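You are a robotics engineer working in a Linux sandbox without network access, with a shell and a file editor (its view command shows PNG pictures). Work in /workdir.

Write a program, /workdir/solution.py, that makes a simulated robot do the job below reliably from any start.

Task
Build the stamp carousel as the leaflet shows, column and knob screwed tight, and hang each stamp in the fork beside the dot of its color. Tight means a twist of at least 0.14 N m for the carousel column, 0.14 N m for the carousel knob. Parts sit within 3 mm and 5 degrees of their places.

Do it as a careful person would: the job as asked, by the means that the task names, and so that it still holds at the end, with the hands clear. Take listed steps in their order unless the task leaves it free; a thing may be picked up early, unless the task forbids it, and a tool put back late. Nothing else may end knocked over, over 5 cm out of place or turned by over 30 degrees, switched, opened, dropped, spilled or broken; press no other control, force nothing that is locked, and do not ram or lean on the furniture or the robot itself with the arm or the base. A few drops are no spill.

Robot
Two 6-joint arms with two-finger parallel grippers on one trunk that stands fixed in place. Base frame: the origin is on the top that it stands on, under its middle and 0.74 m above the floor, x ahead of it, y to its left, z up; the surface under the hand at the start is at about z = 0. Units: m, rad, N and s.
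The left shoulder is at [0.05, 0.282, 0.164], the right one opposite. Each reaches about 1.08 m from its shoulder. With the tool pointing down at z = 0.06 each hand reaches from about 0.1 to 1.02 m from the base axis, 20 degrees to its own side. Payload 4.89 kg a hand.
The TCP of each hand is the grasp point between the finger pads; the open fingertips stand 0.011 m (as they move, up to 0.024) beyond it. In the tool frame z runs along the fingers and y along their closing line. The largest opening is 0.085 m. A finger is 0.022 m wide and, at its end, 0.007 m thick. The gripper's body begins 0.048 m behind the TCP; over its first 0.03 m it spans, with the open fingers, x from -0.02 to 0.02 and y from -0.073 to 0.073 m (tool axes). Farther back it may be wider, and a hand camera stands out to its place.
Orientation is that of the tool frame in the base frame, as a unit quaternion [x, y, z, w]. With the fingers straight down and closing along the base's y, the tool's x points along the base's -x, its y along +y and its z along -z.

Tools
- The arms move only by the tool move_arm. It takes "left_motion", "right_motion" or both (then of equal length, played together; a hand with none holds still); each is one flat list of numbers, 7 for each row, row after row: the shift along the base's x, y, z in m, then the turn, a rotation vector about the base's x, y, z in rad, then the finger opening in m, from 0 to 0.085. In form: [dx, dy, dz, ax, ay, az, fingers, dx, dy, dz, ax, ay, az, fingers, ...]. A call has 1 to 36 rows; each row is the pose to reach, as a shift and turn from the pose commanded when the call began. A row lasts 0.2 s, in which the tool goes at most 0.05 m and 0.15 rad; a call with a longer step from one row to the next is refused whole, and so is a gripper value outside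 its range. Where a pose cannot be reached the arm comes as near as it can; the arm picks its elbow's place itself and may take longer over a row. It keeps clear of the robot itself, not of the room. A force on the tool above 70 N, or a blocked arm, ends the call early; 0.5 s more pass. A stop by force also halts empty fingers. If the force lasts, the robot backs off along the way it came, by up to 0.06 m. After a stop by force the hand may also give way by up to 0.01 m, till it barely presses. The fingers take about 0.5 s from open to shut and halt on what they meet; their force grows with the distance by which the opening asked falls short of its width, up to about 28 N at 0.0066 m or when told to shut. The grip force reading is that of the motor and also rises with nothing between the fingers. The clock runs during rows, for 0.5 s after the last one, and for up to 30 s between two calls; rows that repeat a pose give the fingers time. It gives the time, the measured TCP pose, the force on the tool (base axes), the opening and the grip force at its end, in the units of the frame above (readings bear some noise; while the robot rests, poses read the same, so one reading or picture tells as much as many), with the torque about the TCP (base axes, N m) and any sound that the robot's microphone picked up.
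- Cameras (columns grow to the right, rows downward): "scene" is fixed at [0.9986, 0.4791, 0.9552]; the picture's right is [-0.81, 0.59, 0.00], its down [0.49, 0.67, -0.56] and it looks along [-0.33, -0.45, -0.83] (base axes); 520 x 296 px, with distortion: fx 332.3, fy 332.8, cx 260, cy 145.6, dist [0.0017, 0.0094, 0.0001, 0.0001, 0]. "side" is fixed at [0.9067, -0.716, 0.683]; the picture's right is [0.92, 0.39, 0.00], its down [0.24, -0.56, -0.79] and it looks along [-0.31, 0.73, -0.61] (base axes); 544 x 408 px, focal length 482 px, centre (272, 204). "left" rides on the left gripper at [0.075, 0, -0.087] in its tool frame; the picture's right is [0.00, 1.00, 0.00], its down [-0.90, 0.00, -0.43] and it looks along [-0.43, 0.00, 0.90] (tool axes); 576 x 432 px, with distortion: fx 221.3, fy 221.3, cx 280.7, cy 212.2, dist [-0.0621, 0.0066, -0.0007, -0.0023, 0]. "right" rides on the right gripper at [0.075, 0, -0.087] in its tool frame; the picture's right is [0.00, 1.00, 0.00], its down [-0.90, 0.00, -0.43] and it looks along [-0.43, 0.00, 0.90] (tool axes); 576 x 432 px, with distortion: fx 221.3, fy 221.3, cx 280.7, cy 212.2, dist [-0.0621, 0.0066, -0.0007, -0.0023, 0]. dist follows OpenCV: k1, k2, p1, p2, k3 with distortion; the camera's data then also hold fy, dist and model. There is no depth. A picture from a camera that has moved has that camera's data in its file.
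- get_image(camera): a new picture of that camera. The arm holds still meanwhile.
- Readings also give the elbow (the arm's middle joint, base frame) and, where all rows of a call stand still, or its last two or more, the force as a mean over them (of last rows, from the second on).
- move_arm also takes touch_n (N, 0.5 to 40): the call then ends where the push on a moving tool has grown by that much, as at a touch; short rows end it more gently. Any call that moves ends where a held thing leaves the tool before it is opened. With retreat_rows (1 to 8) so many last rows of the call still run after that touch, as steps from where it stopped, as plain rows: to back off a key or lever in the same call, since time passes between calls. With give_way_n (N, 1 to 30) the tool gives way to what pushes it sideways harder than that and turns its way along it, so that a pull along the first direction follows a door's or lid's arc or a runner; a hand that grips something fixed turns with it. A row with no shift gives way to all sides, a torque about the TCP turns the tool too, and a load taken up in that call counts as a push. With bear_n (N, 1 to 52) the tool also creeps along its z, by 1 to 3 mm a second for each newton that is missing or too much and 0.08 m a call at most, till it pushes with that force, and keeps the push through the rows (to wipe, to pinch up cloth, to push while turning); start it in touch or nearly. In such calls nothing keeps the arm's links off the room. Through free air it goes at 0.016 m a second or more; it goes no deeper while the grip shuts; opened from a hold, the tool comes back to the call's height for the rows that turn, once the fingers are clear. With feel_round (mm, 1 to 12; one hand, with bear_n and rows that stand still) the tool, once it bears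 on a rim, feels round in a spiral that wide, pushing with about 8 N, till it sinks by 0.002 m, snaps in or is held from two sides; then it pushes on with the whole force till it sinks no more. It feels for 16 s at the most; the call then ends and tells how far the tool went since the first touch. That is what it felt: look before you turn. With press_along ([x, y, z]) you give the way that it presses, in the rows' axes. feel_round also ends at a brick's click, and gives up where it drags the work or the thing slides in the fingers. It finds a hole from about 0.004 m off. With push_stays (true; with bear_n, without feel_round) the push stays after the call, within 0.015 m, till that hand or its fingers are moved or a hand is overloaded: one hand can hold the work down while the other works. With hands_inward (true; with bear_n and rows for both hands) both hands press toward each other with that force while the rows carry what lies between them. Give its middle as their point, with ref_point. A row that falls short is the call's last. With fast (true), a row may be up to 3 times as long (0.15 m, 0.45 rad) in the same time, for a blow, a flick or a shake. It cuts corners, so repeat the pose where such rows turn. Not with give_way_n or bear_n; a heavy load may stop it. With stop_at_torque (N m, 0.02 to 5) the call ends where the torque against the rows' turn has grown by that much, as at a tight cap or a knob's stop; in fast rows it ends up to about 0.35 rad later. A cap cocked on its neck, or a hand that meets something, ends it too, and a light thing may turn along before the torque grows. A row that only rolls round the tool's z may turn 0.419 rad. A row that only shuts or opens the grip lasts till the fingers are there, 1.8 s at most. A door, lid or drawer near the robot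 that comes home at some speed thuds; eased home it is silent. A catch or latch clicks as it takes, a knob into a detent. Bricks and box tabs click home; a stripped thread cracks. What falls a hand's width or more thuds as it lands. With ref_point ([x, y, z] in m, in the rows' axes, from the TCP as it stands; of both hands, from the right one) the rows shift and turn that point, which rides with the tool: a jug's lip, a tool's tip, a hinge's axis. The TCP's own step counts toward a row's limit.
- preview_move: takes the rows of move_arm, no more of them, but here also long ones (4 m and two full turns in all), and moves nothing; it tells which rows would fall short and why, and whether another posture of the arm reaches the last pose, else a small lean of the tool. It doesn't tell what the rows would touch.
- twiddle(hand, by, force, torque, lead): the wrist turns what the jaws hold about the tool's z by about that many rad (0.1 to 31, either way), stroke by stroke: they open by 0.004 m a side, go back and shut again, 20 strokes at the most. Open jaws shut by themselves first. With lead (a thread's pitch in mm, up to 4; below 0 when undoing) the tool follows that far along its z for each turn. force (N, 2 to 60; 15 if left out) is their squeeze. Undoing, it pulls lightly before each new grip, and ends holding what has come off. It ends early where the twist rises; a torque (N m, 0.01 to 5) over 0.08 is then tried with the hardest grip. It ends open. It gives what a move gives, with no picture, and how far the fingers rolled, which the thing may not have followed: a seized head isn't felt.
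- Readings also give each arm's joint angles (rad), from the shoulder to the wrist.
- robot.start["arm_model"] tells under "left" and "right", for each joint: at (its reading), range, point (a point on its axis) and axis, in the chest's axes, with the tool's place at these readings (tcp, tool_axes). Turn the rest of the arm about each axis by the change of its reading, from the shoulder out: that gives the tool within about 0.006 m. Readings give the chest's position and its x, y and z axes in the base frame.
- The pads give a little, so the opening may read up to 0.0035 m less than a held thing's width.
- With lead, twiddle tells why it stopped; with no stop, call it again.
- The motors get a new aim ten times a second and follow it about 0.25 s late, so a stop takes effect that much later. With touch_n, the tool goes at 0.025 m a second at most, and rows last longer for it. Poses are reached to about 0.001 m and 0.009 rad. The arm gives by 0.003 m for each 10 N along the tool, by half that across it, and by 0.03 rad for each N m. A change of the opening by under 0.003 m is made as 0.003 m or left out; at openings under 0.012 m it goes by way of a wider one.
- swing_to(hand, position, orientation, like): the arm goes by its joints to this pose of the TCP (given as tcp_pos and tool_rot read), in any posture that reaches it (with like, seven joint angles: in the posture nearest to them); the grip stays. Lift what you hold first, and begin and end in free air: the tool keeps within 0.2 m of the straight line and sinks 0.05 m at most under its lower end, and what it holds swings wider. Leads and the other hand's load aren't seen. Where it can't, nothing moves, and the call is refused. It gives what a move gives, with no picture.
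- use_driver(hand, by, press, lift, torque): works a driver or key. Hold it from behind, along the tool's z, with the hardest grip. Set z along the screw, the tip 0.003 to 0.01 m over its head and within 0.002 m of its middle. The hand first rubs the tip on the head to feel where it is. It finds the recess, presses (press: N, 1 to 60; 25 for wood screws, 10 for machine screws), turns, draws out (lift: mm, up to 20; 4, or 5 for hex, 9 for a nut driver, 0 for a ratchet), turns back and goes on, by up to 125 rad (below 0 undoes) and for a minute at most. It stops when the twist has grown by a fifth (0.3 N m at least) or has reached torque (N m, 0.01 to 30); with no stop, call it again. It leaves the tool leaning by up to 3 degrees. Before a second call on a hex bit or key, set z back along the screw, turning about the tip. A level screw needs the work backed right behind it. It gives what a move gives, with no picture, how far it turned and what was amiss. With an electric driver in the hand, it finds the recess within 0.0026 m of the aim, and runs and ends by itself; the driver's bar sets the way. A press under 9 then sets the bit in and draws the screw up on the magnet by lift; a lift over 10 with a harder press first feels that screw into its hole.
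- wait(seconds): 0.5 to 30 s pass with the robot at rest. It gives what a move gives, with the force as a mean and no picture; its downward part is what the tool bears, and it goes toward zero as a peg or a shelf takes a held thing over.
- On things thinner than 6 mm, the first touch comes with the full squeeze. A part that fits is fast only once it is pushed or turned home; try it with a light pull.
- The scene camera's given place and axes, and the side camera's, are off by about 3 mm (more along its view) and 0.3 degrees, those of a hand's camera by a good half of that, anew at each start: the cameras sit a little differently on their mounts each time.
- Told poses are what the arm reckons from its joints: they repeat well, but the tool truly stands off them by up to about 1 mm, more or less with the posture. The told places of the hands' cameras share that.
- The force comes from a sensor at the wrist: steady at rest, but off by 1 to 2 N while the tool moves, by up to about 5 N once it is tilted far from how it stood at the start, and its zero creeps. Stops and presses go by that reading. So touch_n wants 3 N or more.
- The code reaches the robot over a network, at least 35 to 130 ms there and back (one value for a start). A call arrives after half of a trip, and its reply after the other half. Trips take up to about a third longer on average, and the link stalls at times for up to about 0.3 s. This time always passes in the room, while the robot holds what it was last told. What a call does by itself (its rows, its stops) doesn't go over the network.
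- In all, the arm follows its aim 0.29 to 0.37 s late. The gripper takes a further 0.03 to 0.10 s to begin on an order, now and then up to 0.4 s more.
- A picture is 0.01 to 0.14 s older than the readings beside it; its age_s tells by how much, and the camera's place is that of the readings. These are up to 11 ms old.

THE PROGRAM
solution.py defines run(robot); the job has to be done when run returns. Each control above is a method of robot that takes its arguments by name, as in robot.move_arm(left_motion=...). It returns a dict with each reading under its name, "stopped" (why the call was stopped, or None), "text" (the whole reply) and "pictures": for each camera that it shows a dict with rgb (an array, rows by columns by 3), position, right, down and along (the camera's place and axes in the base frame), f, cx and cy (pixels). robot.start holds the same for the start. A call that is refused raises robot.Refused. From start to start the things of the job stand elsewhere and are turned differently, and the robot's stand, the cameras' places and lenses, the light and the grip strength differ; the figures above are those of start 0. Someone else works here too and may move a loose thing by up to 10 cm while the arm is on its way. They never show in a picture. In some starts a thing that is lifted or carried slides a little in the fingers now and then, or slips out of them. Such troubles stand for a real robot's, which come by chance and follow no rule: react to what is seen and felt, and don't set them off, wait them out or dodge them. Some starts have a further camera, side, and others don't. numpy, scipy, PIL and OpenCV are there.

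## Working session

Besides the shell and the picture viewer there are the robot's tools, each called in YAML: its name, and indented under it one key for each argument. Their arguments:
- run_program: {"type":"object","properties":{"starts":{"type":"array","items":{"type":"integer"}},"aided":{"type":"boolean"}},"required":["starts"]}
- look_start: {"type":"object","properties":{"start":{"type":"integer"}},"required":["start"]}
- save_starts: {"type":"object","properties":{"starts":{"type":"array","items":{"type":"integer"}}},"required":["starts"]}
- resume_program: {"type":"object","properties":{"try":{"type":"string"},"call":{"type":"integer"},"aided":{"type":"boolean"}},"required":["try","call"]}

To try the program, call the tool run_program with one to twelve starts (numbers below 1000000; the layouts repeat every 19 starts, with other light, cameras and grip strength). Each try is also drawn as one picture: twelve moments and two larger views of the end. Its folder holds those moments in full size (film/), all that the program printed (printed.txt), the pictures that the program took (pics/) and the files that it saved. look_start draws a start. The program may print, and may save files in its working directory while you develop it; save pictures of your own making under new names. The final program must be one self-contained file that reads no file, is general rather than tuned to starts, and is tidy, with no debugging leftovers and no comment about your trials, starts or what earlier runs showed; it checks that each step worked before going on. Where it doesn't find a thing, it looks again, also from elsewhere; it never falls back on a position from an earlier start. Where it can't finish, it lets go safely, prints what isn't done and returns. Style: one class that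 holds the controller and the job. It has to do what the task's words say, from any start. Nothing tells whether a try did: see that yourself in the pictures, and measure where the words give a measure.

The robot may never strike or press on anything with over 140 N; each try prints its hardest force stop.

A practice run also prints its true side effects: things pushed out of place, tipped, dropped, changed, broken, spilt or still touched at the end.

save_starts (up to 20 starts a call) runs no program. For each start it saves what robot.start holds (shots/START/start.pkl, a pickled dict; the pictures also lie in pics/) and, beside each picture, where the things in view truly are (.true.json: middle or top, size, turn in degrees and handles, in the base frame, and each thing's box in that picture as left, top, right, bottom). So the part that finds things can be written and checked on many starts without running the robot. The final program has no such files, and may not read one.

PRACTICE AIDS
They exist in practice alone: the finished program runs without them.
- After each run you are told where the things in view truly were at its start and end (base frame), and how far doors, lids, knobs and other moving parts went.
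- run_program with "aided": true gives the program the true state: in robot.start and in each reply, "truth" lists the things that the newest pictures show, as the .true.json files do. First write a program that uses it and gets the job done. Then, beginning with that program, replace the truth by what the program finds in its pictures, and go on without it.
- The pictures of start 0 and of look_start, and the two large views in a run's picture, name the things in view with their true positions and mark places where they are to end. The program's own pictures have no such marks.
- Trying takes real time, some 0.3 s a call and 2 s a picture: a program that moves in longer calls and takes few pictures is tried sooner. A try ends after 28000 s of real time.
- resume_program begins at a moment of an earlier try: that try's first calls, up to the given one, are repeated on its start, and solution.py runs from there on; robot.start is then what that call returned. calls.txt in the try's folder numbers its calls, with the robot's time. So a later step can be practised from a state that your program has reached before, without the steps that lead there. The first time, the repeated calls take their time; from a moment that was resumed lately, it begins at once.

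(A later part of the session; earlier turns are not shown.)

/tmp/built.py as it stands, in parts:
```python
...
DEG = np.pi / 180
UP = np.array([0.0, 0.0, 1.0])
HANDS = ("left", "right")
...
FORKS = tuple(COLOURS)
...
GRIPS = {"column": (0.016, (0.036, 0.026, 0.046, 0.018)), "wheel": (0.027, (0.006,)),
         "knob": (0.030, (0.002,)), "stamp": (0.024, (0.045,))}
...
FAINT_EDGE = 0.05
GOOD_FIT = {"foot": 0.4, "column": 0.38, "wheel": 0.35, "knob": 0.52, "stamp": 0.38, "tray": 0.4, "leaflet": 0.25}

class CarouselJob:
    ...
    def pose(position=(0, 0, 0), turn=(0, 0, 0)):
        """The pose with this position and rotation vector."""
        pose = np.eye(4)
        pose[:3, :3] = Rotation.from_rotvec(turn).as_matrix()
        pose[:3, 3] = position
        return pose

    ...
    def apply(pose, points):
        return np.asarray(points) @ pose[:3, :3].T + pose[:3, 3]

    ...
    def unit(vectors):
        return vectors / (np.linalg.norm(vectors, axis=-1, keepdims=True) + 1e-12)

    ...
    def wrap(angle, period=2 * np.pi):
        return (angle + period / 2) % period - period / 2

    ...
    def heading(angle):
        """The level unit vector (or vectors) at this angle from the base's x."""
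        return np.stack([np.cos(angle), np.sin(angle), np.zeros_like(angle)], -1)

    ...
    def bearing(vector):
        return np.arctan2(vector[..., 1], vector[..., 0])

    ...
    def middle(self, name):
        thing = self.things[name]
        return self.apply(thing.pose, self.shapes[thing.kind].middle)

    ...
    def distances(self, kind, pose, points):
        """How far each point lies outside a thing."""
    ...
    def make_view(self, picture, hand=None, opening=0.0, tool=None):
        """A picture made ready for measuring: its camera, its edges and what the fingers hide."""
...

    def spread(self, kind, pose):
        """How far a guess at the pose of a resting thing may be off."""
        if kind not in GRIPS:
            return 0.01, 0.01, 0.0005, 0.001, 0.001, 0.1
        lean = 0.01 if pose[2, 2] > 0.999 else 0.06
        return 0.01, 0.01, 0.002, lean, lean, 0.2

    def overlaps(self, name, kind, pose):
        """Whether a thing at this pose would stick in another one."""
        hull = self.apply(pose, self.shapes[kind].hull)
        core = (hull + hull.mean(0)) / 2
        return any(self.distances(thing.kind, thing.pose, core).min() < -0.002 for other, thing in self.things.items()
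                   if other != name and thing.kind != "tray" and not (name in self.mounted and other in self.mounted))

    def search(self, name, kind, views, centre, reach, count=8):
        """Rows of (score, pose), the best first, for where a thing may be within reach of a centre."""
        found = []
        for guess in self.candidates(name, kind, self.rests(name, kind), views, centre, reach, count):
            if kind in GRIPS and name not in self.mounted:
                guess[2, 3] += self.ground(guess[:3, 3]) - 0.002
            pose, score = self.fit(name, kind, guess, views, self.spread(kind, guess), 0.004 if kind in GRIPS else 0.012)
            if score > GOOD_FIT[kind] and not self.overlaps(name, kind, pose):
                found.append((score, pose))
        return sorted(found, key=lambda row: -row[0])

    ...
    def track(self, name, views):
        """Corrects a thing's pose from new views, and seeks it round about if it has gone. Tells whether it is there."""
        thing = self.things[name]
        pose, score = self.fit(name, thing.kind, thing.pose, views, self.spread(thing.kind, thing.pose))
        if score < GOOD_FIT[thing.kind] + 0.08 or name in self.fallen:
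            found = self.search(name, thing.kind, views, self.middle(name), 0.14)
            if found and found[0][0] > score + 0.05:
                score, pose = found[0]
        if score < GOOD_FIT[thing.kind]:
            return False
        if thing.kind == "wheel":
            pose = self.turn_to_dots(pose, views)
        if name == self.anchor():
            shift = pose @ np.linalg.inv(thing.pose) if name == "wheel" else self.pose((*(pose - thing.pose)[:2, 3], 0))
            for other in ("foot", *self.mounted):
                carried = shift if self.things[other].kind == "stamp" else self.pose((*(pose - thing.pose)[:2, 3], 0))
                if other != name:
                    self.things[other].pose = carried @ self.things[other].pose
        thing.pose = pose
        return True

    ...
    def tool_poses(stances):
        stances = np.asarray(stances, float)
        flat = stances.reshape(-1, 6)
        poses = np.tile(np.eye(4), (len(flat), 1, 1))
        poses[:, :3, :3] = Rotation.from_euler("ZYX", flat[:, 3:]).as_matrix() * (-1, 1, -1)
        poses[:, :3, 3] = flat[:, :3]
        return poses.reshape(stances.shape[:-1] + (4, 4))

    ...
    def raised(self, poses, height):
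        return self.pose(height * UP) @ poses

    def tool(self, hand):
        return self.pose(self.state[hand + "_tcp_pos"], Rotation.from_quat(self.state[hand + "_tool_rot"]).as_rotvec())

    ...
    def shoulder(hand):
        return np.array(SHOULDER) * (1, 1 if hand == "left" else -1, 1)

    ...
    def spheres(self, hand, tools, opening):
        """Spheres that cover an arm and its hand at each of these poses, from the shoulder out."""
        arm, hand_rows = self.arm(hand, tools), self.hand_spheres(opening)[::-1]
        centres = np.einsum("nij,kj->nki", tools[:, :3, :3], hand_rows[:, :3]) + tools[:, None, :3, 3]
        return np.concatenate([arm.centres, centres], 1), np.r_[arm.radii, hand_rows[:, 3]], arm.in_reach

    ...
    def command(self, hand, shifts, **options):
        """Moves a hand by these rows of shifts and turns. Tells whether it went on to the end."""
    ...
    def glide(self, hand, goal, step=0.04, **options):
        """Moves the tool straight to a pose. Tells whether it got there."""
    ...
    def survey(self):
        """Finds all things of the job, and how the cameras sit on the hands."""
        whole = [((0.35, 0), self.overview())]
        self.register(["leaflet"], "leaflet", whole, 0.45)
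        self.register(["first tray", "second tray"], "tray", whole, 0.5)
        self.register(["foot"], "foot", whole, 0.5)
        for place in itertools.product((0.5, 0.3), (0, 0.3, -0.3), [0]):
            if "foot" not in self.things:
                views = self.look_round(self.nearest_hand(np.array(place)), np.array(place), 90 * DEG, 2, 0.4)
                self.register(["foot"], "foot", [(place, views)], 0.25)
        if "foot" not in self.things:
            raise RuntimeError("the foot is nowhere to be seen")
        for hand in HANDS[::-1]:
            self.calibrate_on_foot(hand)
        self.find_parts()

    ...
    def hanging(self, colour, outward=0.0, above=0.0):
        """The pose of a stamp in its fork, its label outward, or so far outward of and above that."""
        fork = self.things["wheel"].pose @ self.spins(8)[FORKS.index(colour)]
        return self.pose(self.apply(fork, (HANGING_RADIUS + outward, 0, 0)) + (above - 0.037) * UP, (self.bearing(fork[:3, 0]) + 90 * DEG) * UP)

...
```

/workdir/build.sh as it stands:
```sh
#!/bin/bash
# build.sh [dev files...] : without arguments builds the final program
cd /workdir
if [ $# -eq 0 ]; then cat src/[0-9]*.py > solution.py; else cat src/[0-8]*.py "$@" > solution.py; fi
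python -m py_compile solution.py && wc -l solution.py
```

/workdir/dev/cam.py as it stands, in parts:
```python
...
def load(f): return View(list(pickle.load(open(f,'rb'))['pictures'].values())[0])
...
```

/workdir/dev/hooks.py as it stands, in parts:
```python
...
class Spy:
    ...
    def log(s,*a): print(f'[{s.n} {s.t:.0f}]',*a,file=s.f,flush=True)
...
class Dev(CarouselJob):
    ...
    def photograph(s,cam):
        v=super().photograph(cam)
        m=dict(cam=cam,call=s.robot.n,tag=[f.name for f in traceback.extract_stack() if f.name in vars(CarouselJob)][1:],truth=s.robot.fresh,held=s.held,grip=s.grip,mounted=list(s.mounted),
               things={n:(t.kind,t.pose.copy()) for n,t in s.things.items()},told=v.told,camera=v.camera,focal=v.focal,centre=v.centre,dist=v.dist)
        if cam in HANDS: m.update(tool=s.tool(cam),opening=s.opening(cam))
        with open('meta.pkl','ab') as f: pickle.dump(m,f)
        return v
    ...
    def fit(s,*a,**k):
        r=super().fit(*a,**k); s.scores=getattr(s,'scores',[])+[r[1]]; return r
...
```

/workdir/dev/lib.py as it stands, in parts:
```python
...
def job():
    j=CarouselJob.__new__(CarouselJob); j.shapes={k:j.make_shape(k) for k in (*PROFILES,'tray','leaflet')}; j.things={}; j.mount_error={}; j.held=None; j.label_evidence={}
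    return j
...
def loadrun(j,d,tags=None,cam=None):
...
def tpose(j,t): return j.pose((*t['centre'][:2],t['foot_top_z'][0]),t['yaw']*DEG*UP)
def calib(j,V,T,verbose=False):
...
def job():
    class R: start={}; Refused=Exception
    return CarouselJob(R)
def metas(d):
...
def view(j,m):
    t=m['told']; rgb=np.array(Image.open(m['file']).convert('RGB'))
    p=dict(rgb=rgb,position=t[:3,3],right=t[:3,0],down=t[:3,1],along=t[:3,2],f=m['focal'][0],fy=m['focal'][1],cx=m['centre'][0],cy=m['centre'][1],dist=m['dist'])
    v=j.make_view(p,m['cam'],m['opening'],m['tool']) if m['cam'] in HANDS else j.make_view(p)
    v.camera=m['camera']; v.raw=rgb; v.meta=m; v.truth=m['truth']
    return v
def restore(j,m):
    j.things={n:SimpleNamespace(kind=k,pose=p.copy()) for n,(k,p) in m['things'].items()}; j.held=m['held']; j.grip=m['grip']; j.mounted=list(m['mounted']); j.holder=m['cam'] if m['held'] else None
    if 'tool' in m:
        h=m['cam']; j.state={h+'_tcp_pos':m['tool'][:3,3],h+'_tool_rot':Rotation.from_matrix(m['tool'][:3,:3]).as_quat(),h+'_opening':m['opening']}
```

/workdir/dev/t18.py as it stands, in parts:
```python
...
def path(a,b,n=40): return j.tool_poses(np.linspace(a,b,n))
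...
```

```bash
cd /workdir
cat > dev/exp2.py <<'EOF'

def run(robot):
    j=Dev(robot); out=[]
    def leaf():
        j.photograph('scene'); t=j.robot.T.get('leaflet')
        if not t or 'leaflet' not in j.robot.fresh:
            j.robot.get_image(camera='side'); t=j.robot.T['leaflet']
        return np.array([*t['centre'][:2],t['yaw']])
    def at(h,ang,r):
        s=1 if h=='left' else -1
        return j.tool_poses((*(j.shoulder(h)*(1,1,0)+r*j.heading(s*ang*DEG)+.36*UP),0,0,0))
    for h in HANDS: j.glide(h,j.raised(j.tool(h),.378-j.tool(h)[2,3]))
    for h in HANDS:
        for r in (.72,.45):
            p0=leaf(); P=j.pose((*p0[:2],0),p0[2]*DEG*UP)
            def gaps(T,P):
                C,R,_=j.spheres(h,T[None],.085); return j.distances('leaflet',P,C[0])-R
            angs=np.arange(-26,50,1.5); g=np.array([gaps(at(h,a,r),P).min() for a in angs])
            if g.min()>.025: j.log(h,r,'never near',g.min()); continue
            k=max(0,np.argmax(g<.035)-1); j.glide(h,at(h,angs[k],r)); moved=0
            for a in angs[k:k+28]:
                j.glide(h,at(h,a,r)); p=leaf(); P=j.pose((*p[:2],0),p[2]*DEG*UP); G=gaps(j.tool(h),P); C=j.spheres(h,j.tool(h)[None],.085)[0][0,G.argmin()]
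                j.log(h,r,a,p,'gap %.0f sphere %d  s3 %.0f'%(G.min()*1000,G.argmin(),G[3]*1000),((C-P[:3,3])@P[:3,:3]*1000).round())
                if np.linalg.norm(p[:2]-p0[:2])>.007: break
            j.glide(h,at(h,angs[k],r))
        j.glide(h,at(h,-5 if 0 else angs[k],.45))
EOF
./build.sh dev/hooks.py dev/exp2.py
```

```text
1420 solution.py
```

run_program:
  starts: [48,21,14]
  aided: true

```text
start 48: the program crashed; ended at 3 s after 4 calls; force stops 0; side effects: none; picture: runs/016_start48/film.png
truly, at the start (base frame, m): carousel foot middle [0.486, 0.052, 0.016], turned -92.0 degrees; carousel wheel middle [0.494, -0.249, 0.012], turned 109.0 degrees; paid stamp middle [0.575, 0.287, 0.038], turned 103.0 degrees; copy stamp middle [0.628, -0.321, 0.038], turned 77.0 degrees; draft stamp middle [0.604, 0.382, 0.038], turned 122.0 degrees; posted stamp middle [0.629, -0.176, 0.038], turned 104.0 degrees; entered stamp middle [0.584, 0.213, 0.038], turned 90.0 degrees; overdue stamp middle [0.663, 0.222, 0.038], turned 106.0 degrees; filed stamp middle [0.584, 0.461, 0.034], turned 71.0 degrees; void stamp middle [0.647, 0.285, 0.038], turned 89.0 degrees; carousel column middle [0.431, 0.306, 0.019], turned 57.0 degrees; carousel knob middle [0.486, 0.334, 0.014], turned 61.0 degrees; wheel tray middle [0.529, -0.25, 0.006], turned 89.0 degrees; stamp tray middle [0.56, 0.286, 0.007], turned 96.0 degrees; carousel leaflet middle [0.205, -0.028, 0.133], turned 80.0 degrees
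truly, at the end (base frame, m): carousel foot middle [0.486, 0.052, 0.016], turned -92.0 degrees; carousel wheel middle [0.494, -0.249, 0.012], turned 109.0 degrees; paid stamp middle [0.575, 0.287, 0.038], turned 103.0 degrees; copy stamp middle [0.628, -0.321, 0.038], turned 77.0 degrees; draft stamp middle [0.604, 0.382, 0.038], turned 122.0 degrees; posted stamp middle [0.629, -0.176, 0.038], turned 104.0 degrees; entered stamp middle [0.584, 0.213, 0.038], turned 90.0 degrees; overdue stamp middle [0.663, 0.222, 0.038], turned 106.0 degrees; filed stamp middle [0.584, 0.461, 0.034], turned 71.0 degrees; void stamp middle [0.647, 0.285, 0.038], turned 89.0 degrees; carousel column middle [0.431, 0.306, 0.019], turned 57.0 degrees; carousel knob middle [0.486, 0.334, 0.014], turned 61.0 degrees; stamp tray middle [0.56, 0.286, 0.007], turned 96.0 degrees; wheel tray middle [0.529, -0.25, 0.006], turned 89.0 degrees
Traceback (most recent call last):
  File "solution.py", line 1409, in run
    p0=leaf(); P=j.pose((*p0[:2],0),p0[2]*DEG*UP)
  File "solution.py", line 1401, in leaf
    j.robot.get_image(camera='side'); t=j.robot.T['leaflet']
                                        ~~~~~~~~~^^^^^^^^^^^
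KeyError: 'leaflet'

start 21: the program crashed; ended at 4 s after 4 calls; force stops 0; side effects: none; picture: runs/016_start21/film.png
truly, at the start (base frame, m): carousel foot middle [0.478, 0.022, 0.016], turned 19.0 degrees; carousel wheel middle [0.439, -0.246, 0.012], turned 122.0 degrees; paid stamp middle [0.515, 0.255, 0.038], turned 101.0 degrees; copy stamp middle [0.586, -0.288, 0.038], turned 90.0 degrees; draft stamp middle [0.59, 0.423, 0.034], turned 8.0 degrees; posted stamp middle [0.557, -0.146, 0.038], turned 117.0 degrees; entered stamp middle [0.52, 0.18, 0.038], turned 88.0 degrees; overdue stamp middle [0.599, 0.186, 0.038], turned 104.0 degrees; filed stamp middle [0.47, 0.287, 0.038], turned -89.0 degrees; void stamp middle [0.594, 0.261, 0.038], turned 96.0 degrees; carousel column middle [0.425, 0.249, 0.052], turned 94.0 degrees; carousel knob middle [0.427, 0.347, 0.014], turned -144.0 degrees; stamp tray middle [0.5, 0.254, 0.007], turned 94.0 degrees; wheel tray middle [0.474, -0.239, 0.006], turned 102.0 degrees
truly, at the end (base frame, m): carousel foot middle [0.478, 0.022, 0.016], turned 19.0 degrees; carousel wheel middle [0.439, -0.246, 0.012], turned 122.0 degrees; paid stamp middle [0.515, 0.255, 0.038], turned 101.0 degrees; copy stamp middle [0.586, -0.288, 0.038], turned 90.0 degrees; draft stamp middle [0.59, 0.423, 0.034], turned 8.0 degrees; posted stamp middle [0.557, -0.146, 0.038], turned 117.0 degrees; entered stamp middle [0.52, 0.18, 0.038], turned 88.0 degrees; overdue stamp middle [0.599, 0.186, 0.038], turned 104.0 degrees; filed stamp middle [0.47, 0.287, 0.038], turned -89.0 degrees; void stamp middle [0.594, 0.261, 0.038], turned 96.0 degrees; carousel column middle [0.425, 0.249, 0.052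], turned 94.0 degrees; carousel knob middle [0.427, 0.347, 0.014], turned -144.0 degrees; wheel tray middle [0.474, -0.239, 0.006], turned 102.0 degrees; stamp tray middle [0.5, 0.254, 0.007], turned 94.0 degrees
Traceback (most recent call last):
  File "solution.py", line 1409, in run
    p0=leaf(); P=j.pose((*p0[:2],0),p0[2]*DEG*UP)
  File "solution.py", line 1401, in leaf
    j.robot.get_image(camera='side'); t=j.robot.T['leaflet']
                                        ~~~~~~~~~^^^^^^^^^^^
KeyError: 'leaflet'

start 14: the program ran to its end; ended at 60 s after 99 calls; force stops 0; side effects: none; picture: runs/016_start14/film.png
truly, at the start (base frame, m): carousel foot middle [0.486, 0.041, 0.016], turned -31.0 degrees; carousel wheel middle [0.515, -0.235, 0.012], turned 107.0 degrees; paid stamp middle [0.57, 0.36, 0.038], turned -68.0 degrees; copy stamp middle [0.646, -0.312, 0.038], turned 75.0 degrees; draft stamp middle [0.63, 0.393, 0.038], turned -88.0 degrees; posted stamp middle [0.654, -0.167, 0.038], turned 102.0 degrees; entered stamp middle [0.565, 0.225, 0.038], turned 84.0 degrees; overdue stamp middle [0.645, 0.225, 0.038], turned 100.0 degrees; filed stamp middle [0.591, 0.473, 0.034], turned 43.0 degrees; void stamp middle [0.645, 0.3, 0.038], turned 92.0 degrees; carousel column middle [0.508, 0.321, 0.014], turned -48.0 degrees; carousel knob middle [0.428, 0.456, 0.01], turned -130.0 degrees; stamp tray middle [0.55, 0.3, 0.007], turned 90.0 degrees; wheel tray middle [0.55, -0.236, 0.006], turned 87.0 degrees; carousel leaflet middle [0.233, 0.128, 0.133], turned 102.0 degrees
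truly, at the end (base frame, m): carousel foot middle [0.486, 0.041, 0.016], turned -31.0 degrees; carousel wheel middle [0.515, -0.235, 0.012], turned 107.0 degrees; paid stamp middle [0.57, 0.36, 0.038], turned -68.0 degrees; copy stamp middle [0.646, -0.312, 0.038], turned 75.0 degrees; draft stamp middle [0.63, 0.393, 0.038], turned -88.0 degrees; posted stamp middle [0.654, -0.167, 0.038], turned 102.0 degrees; entered stamp middle [0.565, 0.225, 0.038], turned 84.0 degrees; overdue stamp middle [0.645, 0.225, 0.038], turned 100.0 degrees; filed stamp middle [0.591, 0.473, 0.034], turned 43.0 degrees; void stamp middle [0.645, 0.3, 0.038], turned 92.0 degrees; carousel column middle [0.508, 0.321, 0.014], turned -48.0 degrees; carousel knob middle [0.428, 0.456, 0.01], turned -130.0 degrees; stamp tray middle [0.55, 0.3, 0.007], turned 90.0 degrees; wheel tray middle [0.55, -0.236, 0.006], turned 87.0 degrees; carousel leaflet middle [0.278, 0.16, 0.133], turned 89.0 degrees
```

```bash
cd /workdir; grep -v move_arm runs/016_start14/log.txt | cut -c1-120; cat runs/016_start14/printed.txt
```

```text
[7 7] left 0.72 -26.0 [  0.233   0.128 102.   ] gap -0 sphere 9  s3 97 [165. 106. 284.]
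[10 9] left 0.72 -24.5 [  0.233   0.128 102.   ] gap -4 sphere 9  s3 93 [165. 101. 284.]
[13 10] left 0.72 -23.0 [  0.233   0.128 102.   ] gap -7 sphere 9  s3 90 [165.  98. 284.]
[16 12] left 0.72 -21.5 [  0.233   0.128 102.   ] gap -11 sphere 9  s3 87 [166.  93. 283.]
[19 13] left 0.72 -20.0 [  0.233   0.128 102.   ] gap -14 sphere 9  s3 84 [166.  89. 284.]
[22 14] left 0.72 -18.5 [  0.233   0.128 102.   ] gap -18 sphere 9  s3 80 [167.  85. 284.]
[25 16] left 0.72 -17.0 [  0.233   0.128 102.   ] gap -21 sphere 9  s3 77 [167.  81. 284.]
[28 17] left 0.72 -15.5 [  0.233   0.128 102.   ] gap -24 sphere 9  s3 73 [168.  77. 283.]
[31 19] left 0.72 -14.0 [  0.233   0.128 102.   ] gap -27 sphere 9  s3 70 [169.  73. 284.]
[34 20] left 0.72 -12.5 [  0.233   0.128 102.   ] gap -28 sphere 9  s3 66 [170.  69. 284.]
[37 22] left 0.72 -11.0 [  0.233   0.128 102.   ] gap -31 sphere 9  s3 63 [171.  65. 284.]
[40 23] left 0.72 -9.5 [  0.233   0.128 102.   ] gap -34 sphere 8  s3 59 [175.  76. 259.]
[43 25] left 0.72 -8.0 [  0.233   0.128 102.   ] gap -37 sphere 8  s3 56 [176.  72. 259.]
[46 26] left 0.72 -6.5 [  0.233   0.128 102.   ] gap -41 sphere 8  s3 52 [177.  68. 259.]
[49 28] left 0.72 -5.0 [  0.233   0.128 102.   ] gap -44 sphere 8  s3 49 [178.  65. 260.]
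[52 29] left 0.72 -3.5 [  0.233   0.128 102.   ] gap -48 sphere 8  s3 45 [179.  61. 259.]
[55 31] left 0.72 -2.0 [  0.233   0.128 102.   ] gap -51 sphere 8  s3 42 [180.  57. 259.]
[58 32] left 0.72 -0.5 [  0.233   0.128 102.   ] gap -52 sphere 8  s3 38 [182.  53. 259.]
[61 34] left 0.72 1.0 [  0.233   0.128 102.   ] gap -49 sphere 8  s3 35 [183.  50. 260.]
[64 35] left 0.72 2.5 [  0.233   0.128 102.   ] gap -45 sphere 8  s3 31 [185.  46. 259.]
[67 36] left 0.72 4.0 [  0.233   0.128 102.   ] gap -43 sphere 8  s3 28 [187.  42. 259.]
[70 38] left 0.72 5.5 [  0.233   0.128 102.   ] gap -41 sphere 7  s3 24 [187.  54. 235.]
[73 40] left 0.72 7.0 [  0.233   0.128 102.   ] gap -45 sphere 7  s3 20 [189.  50. 235.]
[76 41] left 0.72 8.5 [  0.233   0.128 102.   ] gap -48 sphere 7  s3 17 [190.  47. 235.]
[79 42] left 0.72 10.0 [  0.233   0.128 102.   ] gap -51 sphere 7  s3 13 [192.  43. 235.]
[82 44] left 0.72 11.5 [  0.233   0.128 102.   ] gap -53 sphere 7  s3 10 [194.  40. 235.]
[85 45] left 0.72 13.0 [  0.233   0.128 102.   ] gap -50 sphere 7  s3 6 [196.  37. 235.]
[88 47] left 0.72 14.5 [  0.233   0.128 102.   ] gap -47 sphere 7  s3 3 [197.  34. 235.]
[94 55] left 0.45 -15.5 [ 0.278  0.16  89.   ] gap 119 sphere 7  s3 126 [118. 228. 247.]
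[97 58] right 0.72 never near 0.1875212425442282
[98 58] right 0.45 never near 0.20086959807143057
```

View /workdir/runs/016_start14/film.png

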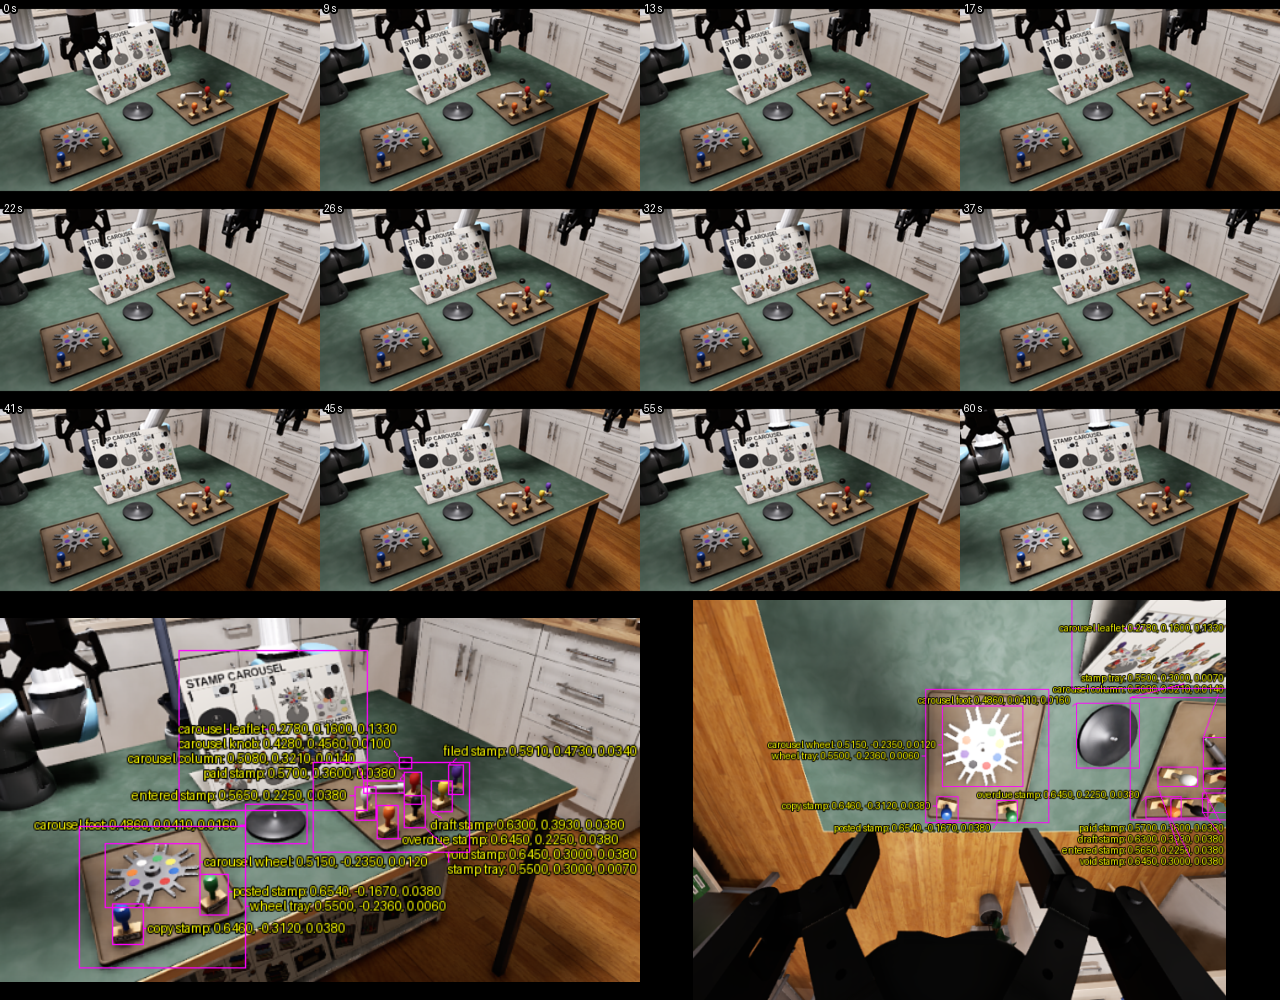

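```bash
cd /workdir/dev; cat > t27.py <<'EOF'
from lib import *
j=job()
fs=[f for f in sorted(glob.glob('../runs/016_start14/pics/*scene.png'),key=lambda f:int(os.path.basename(f).split('_')[0])) if not os.path.basename(f).startswith('000')]
def sv(f):
    p=json.load(open(f[:-4]+'.json')); p['rgb']=np.array(Image.open(f).convert('RGB')); return j.make_view(p)
def at(h,ang,r): return j.tool_poses((*(j.shoulder(h)*(1,1,0)+r*j.heading(ang*DEG)+.36*UP),0,0,0))
P=j.pose((.233,.128,0),102*DEG*UP); P0,s=j.fit(None,'leaflet',P,[sv(fs[0])],(.01,.01,1e-5,1e-5,1e-5,.1),.012); print(P0[:2,3],j.bearing(P0[:3,0])/DEG,s)
corr=np.linalg.inv(P0)@P; Q=P0
for a,f in zip(np.arange(-26,15,1.5),fs[1:]):
    Q,s=j.fit(None,'leaflet',Q,[sv(f)],(.01,.01,1e-5,1e-5,1e-5,.1),.012); T=Q@corr
    C,R,_=j.spheres('left',at('left',a,.72)[None],.085); g=j.distances('leaflet',T,C[0])-R
    print(a,T[:2,3].round(4),round(j.bearing(T[:3,0])/DEG,1),round(s,2),'gap %.1f sphere %d'%(g.min()*1000,g.argmin()),((C[0,g.argmin()]-T[:3,3])@T[:3,:3]*1000).round())
st=pickle.load(open('../shots/14/start.pkl','rb')); j.state=st
C,R,_=j.spheres('left',j.tool('left')[None],.085); print('start',j.tool('left')[:3,3],(j.distances('leaflet',P,C[0])-R).min())
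EOF
python t27.py
```

```text
[0.22171996 0.13083442] 101.02398483262584 0.6271421608168594
-26.0 [0.2324 0.1275] 102.3 0.65 gap -1.5 sphere 9 [166. 104. 284.]
-24.5 [0.2324 0.1275] 102.3 0.65 gap -5.2 sphere 9 [166. 100. 284.]
-23.0 [0.2324 0.1274] 102.4 0.65 gap -9.0 sphere 9 [166.  96. 284.]
-21.5 [0.2335 0.1277] 102.2 0.64 gap -11.1 sphere 9 [166.  93. 284.]
-20.0 [0.2354 0.1294] 101.4 0.63 gap -10.8 sphere 9 [164.  94. 284.]
-18.5 [0.2375 0.1308] 100.7 0.64 gap -10.6 sphere 9 [163.  94. 284.]
-17.0 [0.2396 0.1322] 100.1 0.64 gap -10.5 sphere 9 [161.  94. 284.]
-15.5 [0.2418 0.1335] 99.4 0.63 gap -10.4 sphere 9 [160.  94. 284.]
-14.0 [0.2438 0.1347] 98.9 0.62 gap -10.6 sphere 9 [160.  94. 284.]
-12.5 [0.2457 0.1363] 98.2 0.61 gap -10.6 sphere 9 [159.  94. 284.]
-11.0 [0.2479 0.1376] 97.6 0.62 gap -10.3 sphere 9 [158.  94. 284.]
-9.5 [0.2497 0.1389] 97.0 0.62 gap -10.5 sphere 9 [157.  94. 284.]
-8.0 [0.2519 0.1404] 96.4 0.62 gap -10.4 sphere 9 [157.  94. 284.]
-6.5 [0.2542 0.1416] 95.8 0.62 gap -10.1 sphere 9 [157.  94. 284.]
-5.0 [0.2559 0.1428] 95.4 0.62 gap -10.7 sphere 9 [157.  94. 284.]
-3.5 [0.2581 0.1432] 95.1 0.63 gap -11.2 sphere 9 [158.  93. 284.]
-2.0 [0.2601 0.144 ] 94.7 0.61 gap -11.4 sphere 9 [159.  93. 284.]
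-0.5 [0.2616 0.1451] 94.2 0.63 gap -11.8 sphere 9 [159.  92. 284.]
1.0 [0.2635 0.1461] 93.6 0.62 gap -11.6 sphere 9 [160.  93. 284.]
2.5 [0.2654 0.1474] 93.2 0.63 gap -11.6 sphere 9 [161.  93. 284.]
4.0 [0.2671 0.1485] 92.7 0.63 gap -11.7 sphere 9 [161.  93. 284.]
5.5 [0.269  0.1494] 92.2 0.61 gap -11.5 sphere 9 [163.  93. 284.]
7.0 [0.2705 0.1509] 91.7 0.61 gap -11.6 sphere 9 [163.  93. 284.]
8.5 [0.2718 0.1518] 91.4 0.6 gap -12.0 sphere 9 [165.  92. 284.]
10.0 [0.2735 0.1527] 90.9 0.6 gap -11.7 sphere 9 [166.  93. 284.]
11.5 [0.2747 0.1532] 90.6 0.61 gap -12.2 sphere 9 [168.  92. 284.]
13.0 [0.2764 0.1565] 89.6 0.58 gap -10.5 sphere 9 [166.  94. 284.]
14.5 [0.2777 0.1571] 89.3 0.57 gap -10.6 sphere 9 [169.  94. 284.]
start [0.4885 0.2764 0.316 ] 0.04328127815398126
```

```bash
cd /workdir
cat > dev/exp3.py <<'EOF'

def run(robot):
    j=Dev(robot); h='left'; j.fingers[h]=0
    def rep(t): print(t,'z=%.4f'%j.tool(h)[2,3],np.round(j.state[h+'_ft_force'],1),j.state[h+'_moment'][2],str(j.state['stopped'])[:50],'t',j.state['time'])
    j.command(h,np.zeros((2,6))); rep('start')
    for turn in (0.8,0.8):
        j.command(h,np.outer(np.arange(1,5)/4,(0,0,0,0,0,-turn)),bear_n=3); rep('turned')
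        T=j.tool(h)
        j.command(h,np.outer(np.arange(1,9)*.0005,(0,0,1,0,0,0)),touch_n=3); rep('pulled')
        j.glide(h,T,.001); rep('back')
EOF
./build.sh dev/hooks.py dev/exp3.py
```

```text
1404 solution.py
```

resume_program:
  try: "015_start48"
  call: 205
  aided: true

```text
start 48: the program ran to its end; ended at 578 s after 7 calls; force stops 0; side effects: carousel knob is still touched; picture: runs/017_start48/film.png
truly, at the start (base frame, m): carousel foot middle [0.486, 0.052, 0.016], turned -92.0 degrees; carousel wheel middle [0.494, -0.249, 0.012], turned 109.0 degrees; paid stamp middle [0.575, 0.287, 0.038], turned 103.0 degrees; copy stamp middle [0.628, -0.321, 0.038], turned 77.0 degrees; draft stamp middle [0.604, 0.382, 0.038], turned 122.0 degrees; posted stamp middle [0.629, -0.176, 0.038], turned 104.0 degrees; entered stamp middle [0.584, 0.213, 0.038], turned 90.0 degrees; overdue stamp middle [0.663, 0.222, 0.038], turned 106.0 degrees; filed stamp middle [0.584, 0.461, 0.034], turned 71.0 degrees; void stamp middle [0.647, 0.285, 0.038], turned 89.0 degrees; carousel column middle [0.431, 0.306, 0.019], turned 57.0 degrees; carousel knob middle [0.486, 0.334, 0.014], turned 61.0 degrees; wheel tray middle [0.529, -0.25, 0.006], turned 89.0 degrees; stamp tray middle [0.56, 0.286, 0.007], turned 96.0 degrees; carousel leaflet middle [0.205, -0.028, 0.133], turned 80.0 degrees
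truly, at the end (base frame, m): carousel foot middle [0.484, 0.054, 0.016], turned -94.0 degrees; carousel wheel middle [0.483, 0.054, 0.098], turned 90.0 degrees; paid stamp middle [0.575, 0.287, 0.038], turned 103.0 degrees; copy stamp middle [0.628, -0.321, 0.038], turned 77.0 degrees; draft stamp middle [0.604, 0.382, 0.038], turned 122.0 degrees; posted stamp middle [0.629, -0.176, 0.038], turned 104.0 degrees; entered stamp middle [0.584, 0.213, 0.038], turned 90.0 degrees; overdue stamp middle [0.663, 0.222, 0.038], turned 106.0 degrees; filed stamp middle [0.584, 0.461, 0.034], turned 71.0 degrees; void stamp middle [0.647, 0.285, 0.038], turned 89.0 degrees; carousel column middle [0.484, 0.054, 0.069], turned 70.0 degrees; carousel knob middle [0.484, 0.054, 0.124], turned -40.0 degrees; carousel leaflet middle [0.223, -0.026, 0.133], turned 84.0 degrees; stamp tray middle [0.56, 0.286, 0.007], turned 96.0 degrees; wheel tray middle [0.529, -0.25, 0.006], turned 89.0 degrees
start z=0.1392 [0.9 3.4 0.6] -0.05 None t 568.4
turned z=0.1390 [-0.1  1.8  2.4] 0.02 None t 569.9
pulled z=0.1390 [ 0.1  0.8 -0.4] -0.03 stopped in row 7 (left hand): the force on the too t 572.0
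back z=0.1390 [0.3 1.  1. ] -0.04 None t 573.2
turned z=0.1387 [0.1 0.8 2.9] 0.01 None t 574.7
pulled z=0.1387 [-0.3  0.9 -0.4] -0.04 stopped in row 8 (left hand): the force on the too t 576.9
back z=0.1387 [-0.1  0.7  0. ] 0.02 None t 578.1
```

```bash
cd /workdir/dev; cat > t28.py <<'EOF'
from lib import *
j=job(); LEVEL=(.01,.01,1e-5,1e-5,1e-5,.2)
for d in ('015_start0','015_start48','015_start21','015_start4'):
    M=metas(d)
    for i,m in enumerate(M):
        n=m['held']
        if n and m['tag'][-2]=='seat' and 'foot' in m['truth']:
            restore(j,m); v=view(j,m); T=m['tool']; F=j.things['foot'].pose.copy(); F[2,3]=0; kind=n
            P=j.things[n].pose.copy(); P[2,3]=m['truth'][n]['foot_top_z'][0]
            Q,s=j.fit(n,kind,P,[v],LEVEL,.004); j.things[n].pose=Q
            F1,s1=j.fit('foot','foot',F,[v],LEVEL)
            tr=np.array(m['truth'][n]['centre'][:2])-m['truth']['foot']['centre'][:2]
            R=T[:2,:2]; f=lambda a,b:(((a[:2,3]-b[:2,3]-tr)@R)*1000).round(1)
            extra=''
            if n!='column':
                C=j.things['column'].pose.copy(); C[:2,3]=F[:2,3]; C1,s2=j.fit('column','column',C,[v],LEVEL); extra=f'pin {f(Q,C1)} {s2:.2f} col-foot true {(np.array(m["known"]["column"]["centre"][:2])-m["truth"]["foot"]["centre"][:2])*1000}'
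            print(d[9:],m['cam'][0],n,'planned',f(P,F),'hand+pair',f(Q,F),'hand+single',f(Q,F1),'%.2f %.2f'%(s,s1),extra,'dz',((Q[2,3]-m['things'][n][1][2,3])*1000).round(1))
EOF
python t28.py
```

```text
0 r column planned [-0.1  2.7] hand+pair [0.4 1. ] hand+single [0.6 0.8] 0.72 0.83  dz 0.2
0 r wheel planned [0.5 1.6] hand+pair [0.4 0.6] hand+single [0.7 1. ] 0.80 0.72 pin [0.4 0.6] 0.00 col-foot true [0. 0.] dz -1.6
0 l knob planned [0.4 1.3] hand+pair [-0.3  0.1] hand+single [-0.   0.1] 0.71 0.69 pin [0.6 0.1] 0.72 col-foot true [0. 0.] dz 0.5
48 l column planned [ 0.4 -1.2] hand+pair [ 1.4 -0.6] hand+single [ 0.6 -0. ] 0.73 0.88  dz 0.3
48 r wheel planned [-0.2 -0.3] hand+pair [1.  0.3] hand+single [1.2 0.3] 0.80 0.86 pin [1.  0.3] 0.00 col-foot true [0. 0.] dz -0.6
48 l knob planned [-0.4  1.4] hand+pair [-0.9  0.9] hand+single [-0.4  0.7] 0.92 0.81 pin [-0.6  0.6] 0.61 col-foot true [0. 0.] dz 1.0
21 l column planned [-0.1  1.8] hand+pair [-1.2  0.8] hand+single [-0.3 -0.5] 0.67 0.91  dz -1.9
21 r wheel planned [ 0.4 -1.1] hand+pair [-0.9  0.2] hand+single [-0.2  0.5] 0.79 0.78 pin [-0.9  0.2] 0.00 col-foot true [0. 0.] dz -3.6
4 l column planned [ 0.9 -0.5] hand+pair [0.6 0.2] hand+single [0.3 0.2] 0.69 0.93  dz -1.4
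4 r wheel planned [ 0.9 -2.9] hand+pair [ 0.8 -2. ] hand+single [-1.1 -0.3] 0.72 0.70 pin [ 0.8 -2. ] 0.00 col-foot true [0. 0.] dz -3.7
```

```bash
cd /workdir
python - <<'EOF'
p='src/00_head.py'; s=open(p).read()
s=s.replace('''GOOD_FIT =''','''# How far a guess at a pose may be off, along x, y and z and about them, for a thing that
# stands level, that rocks on its seat, or that may lie anyhow.
LEVEL = (0.01, 0.01, 1e-5, 1e-5, 1e-5, 0.2)
ROCKING = (0.01, 0.01, 1e-5, 0.005, 0.005, 0.2)
LOOSE = (0.01, 0.01, 0.002, 0.06, 0.06, 0.2)
GOOD_FIT =''')
open(p,'w').write(s)
p='src/25_recognition.py'; s=open(p).read()
a=s.index('    def spread('); b=s.index('    def overlaps(')
s=s[:a]+'''    def settle(self, name, kind, guess, views, reach=0.004):
        """Fits a thing that is at rest. It is taken to stand level on the ground unless the views say otherwise."""
        if name in self.mounted:
            return self.fit(name, kind, guess, views, ROCKING, reach)
        if kind in GRIPS and len(views) > 1:
            guess, score = self.fit(name, kind, guess, views, LOOSE, reach)
            ground = self.ground(guess[:3, 3])
            if guess[2, 2] < np.cos(5 * DEG) or abs(guess[2, 3] - ground) > 0.003:
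                return guess, score
            guess = self.pose((*guess[:2, 3], ground), self.bearing(guess[:3, 0]) * UP)
        return self.fit(name, kind, guess, views, LEVEL, reach)

'''+s[b:]
s=s.replace("self.fit(name, kind, guess, views, self.spread(kind, guess), 0.004 if kind in GRIPS else 0.012)","self.settle(name, kind, guess, views, 0.004 if kind in GRIPS else 0.012)")
s=s.replace("self.fit(name, thing.kind, thing.pose, views, self.spread(thing.kind, thing.pose))","self.settle(name, thing.kind, thing.pose, views)")
open(p,'w').write(s)
EOF
cd dev; cat > t29.py <<'EOF'
from lib import *
import built
j=job()
for k in built.GOOD_FIT: built.GOOD_FIT[k]=.1
def report(d,regions,T):
    out=''
    for names,kind in ((["wheel"],"wheel"),(FORKS,"stamp"),(["column"],"column"),(["knob"],"knob")):
        found=sorted([r for c,V in regions for r in j.search(None,kind,V,c,.28,6+len(names))],key=lambda r:-r[0]); tr={}; fl=[]
        for s,P in found:
            mid=j.apply(P,j.shapes[kind].middle); n=min([n for n in names if n in T],key=lambda n:np.linalg.norm(T[n]['centre']-mid)); e=np.linalg.norm((T[n]['centre']-mid)[:2])
            if e<.007 and n not in tr: tr[n]=(s,P,e)
            elif e>.03: fl.append(s)
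        for n,(s,P,e) in tr.items(): j.things[n]=SimpleNamespace(kind=kind,pose=P)
        out+=f' {kind} {len(tr)} '+(f'{min(s for s,_,_ in tr.values()):.2f}' if tr else '')+f'/{max(fl+[0]):.2f}'
    print(d,out,flush=True)
for d in sys.argv[1:]:
    j.things={}; j.mounted=[]; j.held=None
    if d.startswith('015'):
        M=metas(d); F=[m for m in M if 'find_parts' in m['tag']][:8]; restore(j,F[0]); T=M[-1]['known'] if 0 else [m for m in M if 'find_parts' in m['tag']][-1]['known']; V=[view(j,m) for m in F]
    else:
        V,T=loadrun(j,d); calib(j,V,T); V=[v for v in V if v.tag=='tray']
        for n in ('stamp tray','wheel tray','foot'): j.things[n]=SimpleNamespace(kind=n.split()[-1],pose=tpose(j,T[n]))
    cs=[np.array(T[n]['centre'])*(1,1,0) for n in ('stamp tray','wheel tray')]
    report(d,[(c,[v for v in V if (v.camera[1,3]>0.02)==(c[1]>0)]) for c in cs],T)
EOF
(python t29.py 015_start0 015_start48 015_start44 015_start21 015_start4 015_start50 014_start38 > /tmp/o1.txt 2>&1 &); python t29.py 014_start39 014_start40 014_start44 014_start47 014_start48 014_start50 014_start56 2>&1 | tail -12; sleep 8; cat /tmp/o1.txt
```

```text
    found=sorted([r for c,V in regions for r in j.search(None,kind,V,c,.28,6+len(names))],key=lambda r:-r[0]); tr={}; fl=[]
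                                                ~~~~~~~~^^^^^^^^^^^^^^^^^^^^^^^^^^^^^^^^
  File "/tmp/built.py", line 512, in search
    for guess in self.candidates(name, kind, self.rests(name, kind), views, centre, reach, count):
                 ~~~~~~~~~~~~~~~^^^^^^^^^^^^^^^^^^^^^^^^^^^^^^^^^^^^^^^^^^^^^^^^^^^^^^^^^^^^^^^^^
  File "/tmp/built.py", line 443, in candidates
    maps[level] = self.edge_map(name, views, grid, level * 0.004, cell)
                  ~~~~~~~~~~~~~^^^^^^^^^^^^^^^^^^^^^^^^^^^^^^^^^^^^^^^^
  File "/tmp/built.py", line 426, in edge_map
    total[near] *= (self.distances(thing.kind, thing.pose, points[near]) > 0.006)[:, None]
    ~~~~~^^^^^^
TypeError: 'int' object is not subscriptable
015_start0  wheel 1 0.79/0.19 stamp 8 0.75/0.31 column 0 /0.36 knob 1 0.91/0.44
015_start48  wheel 1 0.77/0.18 stamp 8 0.66/0.31 column 1 0.50/0.38 knob 1 0.73/0.41
015_start44  wheel 1 0.70/0.18 stamp 8 0.58/0.29 column 0 /0.35 knob 1 0.63/0.35
015_start21  wheel 1 0.70/0.21 stamp 8 0.65/0.28 column 1 0.70/0.35 knob 1 0.73/0.41
015_start4  wheel 1 0.65/0.17 stamp 8 0.63/0.29 column 1 0.67/0.40 knob 1 0.76/0.37
```

```bash
cd /workdir/dev; cat > t30.py <<'EOF'
from lib import *
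j=job()
print('hanging'); E=[]
for d in ('015_start0','015_start48'):
    M=metas(d)
    for i,m in enumerate(M):
        if 'locate' in m['tag'] and 'fetch' not in m['tag'] and 'hang' in m['tag'] and M[i-1]['tag']==m['tag']:
            restore(j,m); n=j.mounted[-1]; V=[view(j,x) for x in M[i-1:i+1]]; W,sw=j.settle('wheel','wheel',j.pose((*j.things['wheel'].pose[:2,3],.09),j.bearing(j.things['wheel'].pose[:3,0])*UP),V); j.things['wheel'].pose=W
            t=m['known'][n]; w=m['known']['wheel']; row=[]
            for sp in (LOOSE,ROCKING,LEVEL):
                g=j.hanging(n); P,s=j.fit(n,'stamp',g,V,sp); r=np.linalg.norm((j.apply(P,.034*UP)-W[:3,3])[:2])*1000-np.linalg.norm(np.array(t['centre'][:2])-w['centre'][:2])*1000
                row.append((s,j.wrap(j.bearing(P[:3,0])/DEG-t['yaw'],360),r,np.degrees(np.arccos(min(1,P[2,2])))-t['tilt']))
            E.append(row); print(n[:3],'%.2f'%sw,np.round(row,1)[:,1].tolist(),np.round(row,2)[:,0].tolist(),t['tilt'],w['tilt'])
print(np.mean(E,0).round(2),np.std(E,0).round(2))
print('lying')
for d in ('015_start0','015_start48','015_start44','015_start50'):
    M=metas(d)
    for i,m in enumerate(M):
        if 'take' in m['tag'] and m['known']['column']['tilt']>20 and 'mount_column' in m['tag']:
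            restore(j,m); V=[view(j,x) for x in M[i-2:i+1]]; t=m['known']['column']; P=j.things['column'].pose; ax=j.unit(P[:3,2]*(1,1,0)); R=np.c_[ax,np.cross(UP,ax),UP]
            # hand bias from the other parts
            b=np.mean([j.middle(n)-m['known'][n]['centre'] for n in ('foot',)],0)*(1,1,0); o=[]
            for VV,sp in ((V[:2],LOOSE),(V,LOOSE),(V[2:],LEVEL)):
                Q,s=j.fit('column','column',P,VV,sp); o.append((((j.apply(Q,j.shapes['column'].middle)-t['centre']-b)@R*1000).round(1).tolist(),round(s,2),round(np.degrees(np.arccos(Q[2,2])))))
            print(d[9:],t['tilt'],o)
EOF
python t30.py
```

```text
hanging
red 0.84 [-0.4, -0.4, -0.4] [0.74, 0.73, 0.73] 0 0
yel 0.79 [0.6, 1.6, 2.1] [0.76, 0.71, 0.69] 2 2
whi 0.84 [-0.5, -0.4, -0.4] [0.7, 0.7, 0.7] 0 0
pur 0.87 [-0.4, -0.1, 0.1] [0.75, 0.74, 0.74] 0 0
blu 0.86 [-0.5, -0.5, -0.5] [0.69, 0.67, 0.67] 0 0
gre 0.81 [1.0, 0.8, 0.8] [0.68, 0.69, 0.69] 0 0
ora 0.86 [-0.5, -0.3, -0.3] [0.76, 0.74, 0.74] 0 0
bla 0.81 [0.4, 0.2, 0.2] [0.75, 0.74, 0.74] 0 0
red 0.74 [0.2, -0.3, -0.4] [0.64, 0.63, 0.63] 0 0
yel 0.72 [0.5, 1.2, 1.4] [0.68, 0.64, 0.64] 2 2
whi 0.75 [0.5, 0.7, 0.7] [0.62, 0.62, 0.62] 0 0
pur 0.84 [0.4, 0.1, 0.1] [0.66, 0.67, 0.66] 0 0
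blu 0.83 [-0.9, -0.6, -0.6] [0.67, 0.66, 0.65] 0 0
gre 0.74 [-0.6, -0.3, -0.3] [0.66, 0.66, 0.65] 0 0
ora 0.79 [-0.7, -0.5, -0.6] [0.66, 0.66, 0.66] 0 0
bla 0.73 [0.6, 0.1, 0.0] [0.66, 0.64, 0.64] 0 0
[[ 0.69 -0.02 -0.34  0.8 ]
 [ 0.68  0.08 -0.33 -0.1 ]
 [ 0.68  0.12 -0.33 -0.25]] [[0.04 0.58 0.46 0.65]
 [0.04 0.64 0.42 0.61]
 [0.04 0.74 0.43 0.66]]
lying
0 95 [([-0.9, -0.4, -0.1], 0.57, 98), ([-1.1, -0.7, -0.2], 0.66, 98), ([-1.3, -0.8, -0.5], 0.81, 97)]
48 89 [([-1.1, -0.7, 0.4], 0.62, 91), ([-1.1, -0.3, -0.6], 0.6, 89), ([-4.5, -0.1, 0.3], 0.52, 92)]
48 89 [([-0.9, -0.5, 0.1], 0.6, 90), ([-1.0, -0.2, -0.5], 0.6, 89), ([-3.6, 0.1, -0.3], 0.53, 92)]
48 95 [([-0.7, 4.7, 3.0], 0.52, 100), ([-0.9, 4.0, 1.7], 0.47, 100), ([-0.8, 3.0, 2.1], 0.45, 98)]
44 95 [([1.1, 2.0, 2.1], 0.48, 96), ([1.2, -0.6, 2.1], 0.51, 96), ([1.2, -0.6, 1.9], 0.61, 96)]
44 95 [([0.7, 2.6, 1.7], 0.47, 97), ([0.9, 0.5, 2.0], 0.52, 95), ([1.0, 0.5, 1.8], 0.62, 95)]
44 95 [([1.2, 2.3, 2.3], 0.49, 97), ([1.2, 1.1, 2.6], 0.56, 95), ([1.5, 1.0, 2.2], 0.63, 95)]
44 95 [([0.5, 2.6, 2.4], 0.7, 96), ([0.4, 2.4, 1.9], 0.61, 94), ([-0.1, 2.1, 1.9], 0.55, 95)]
```

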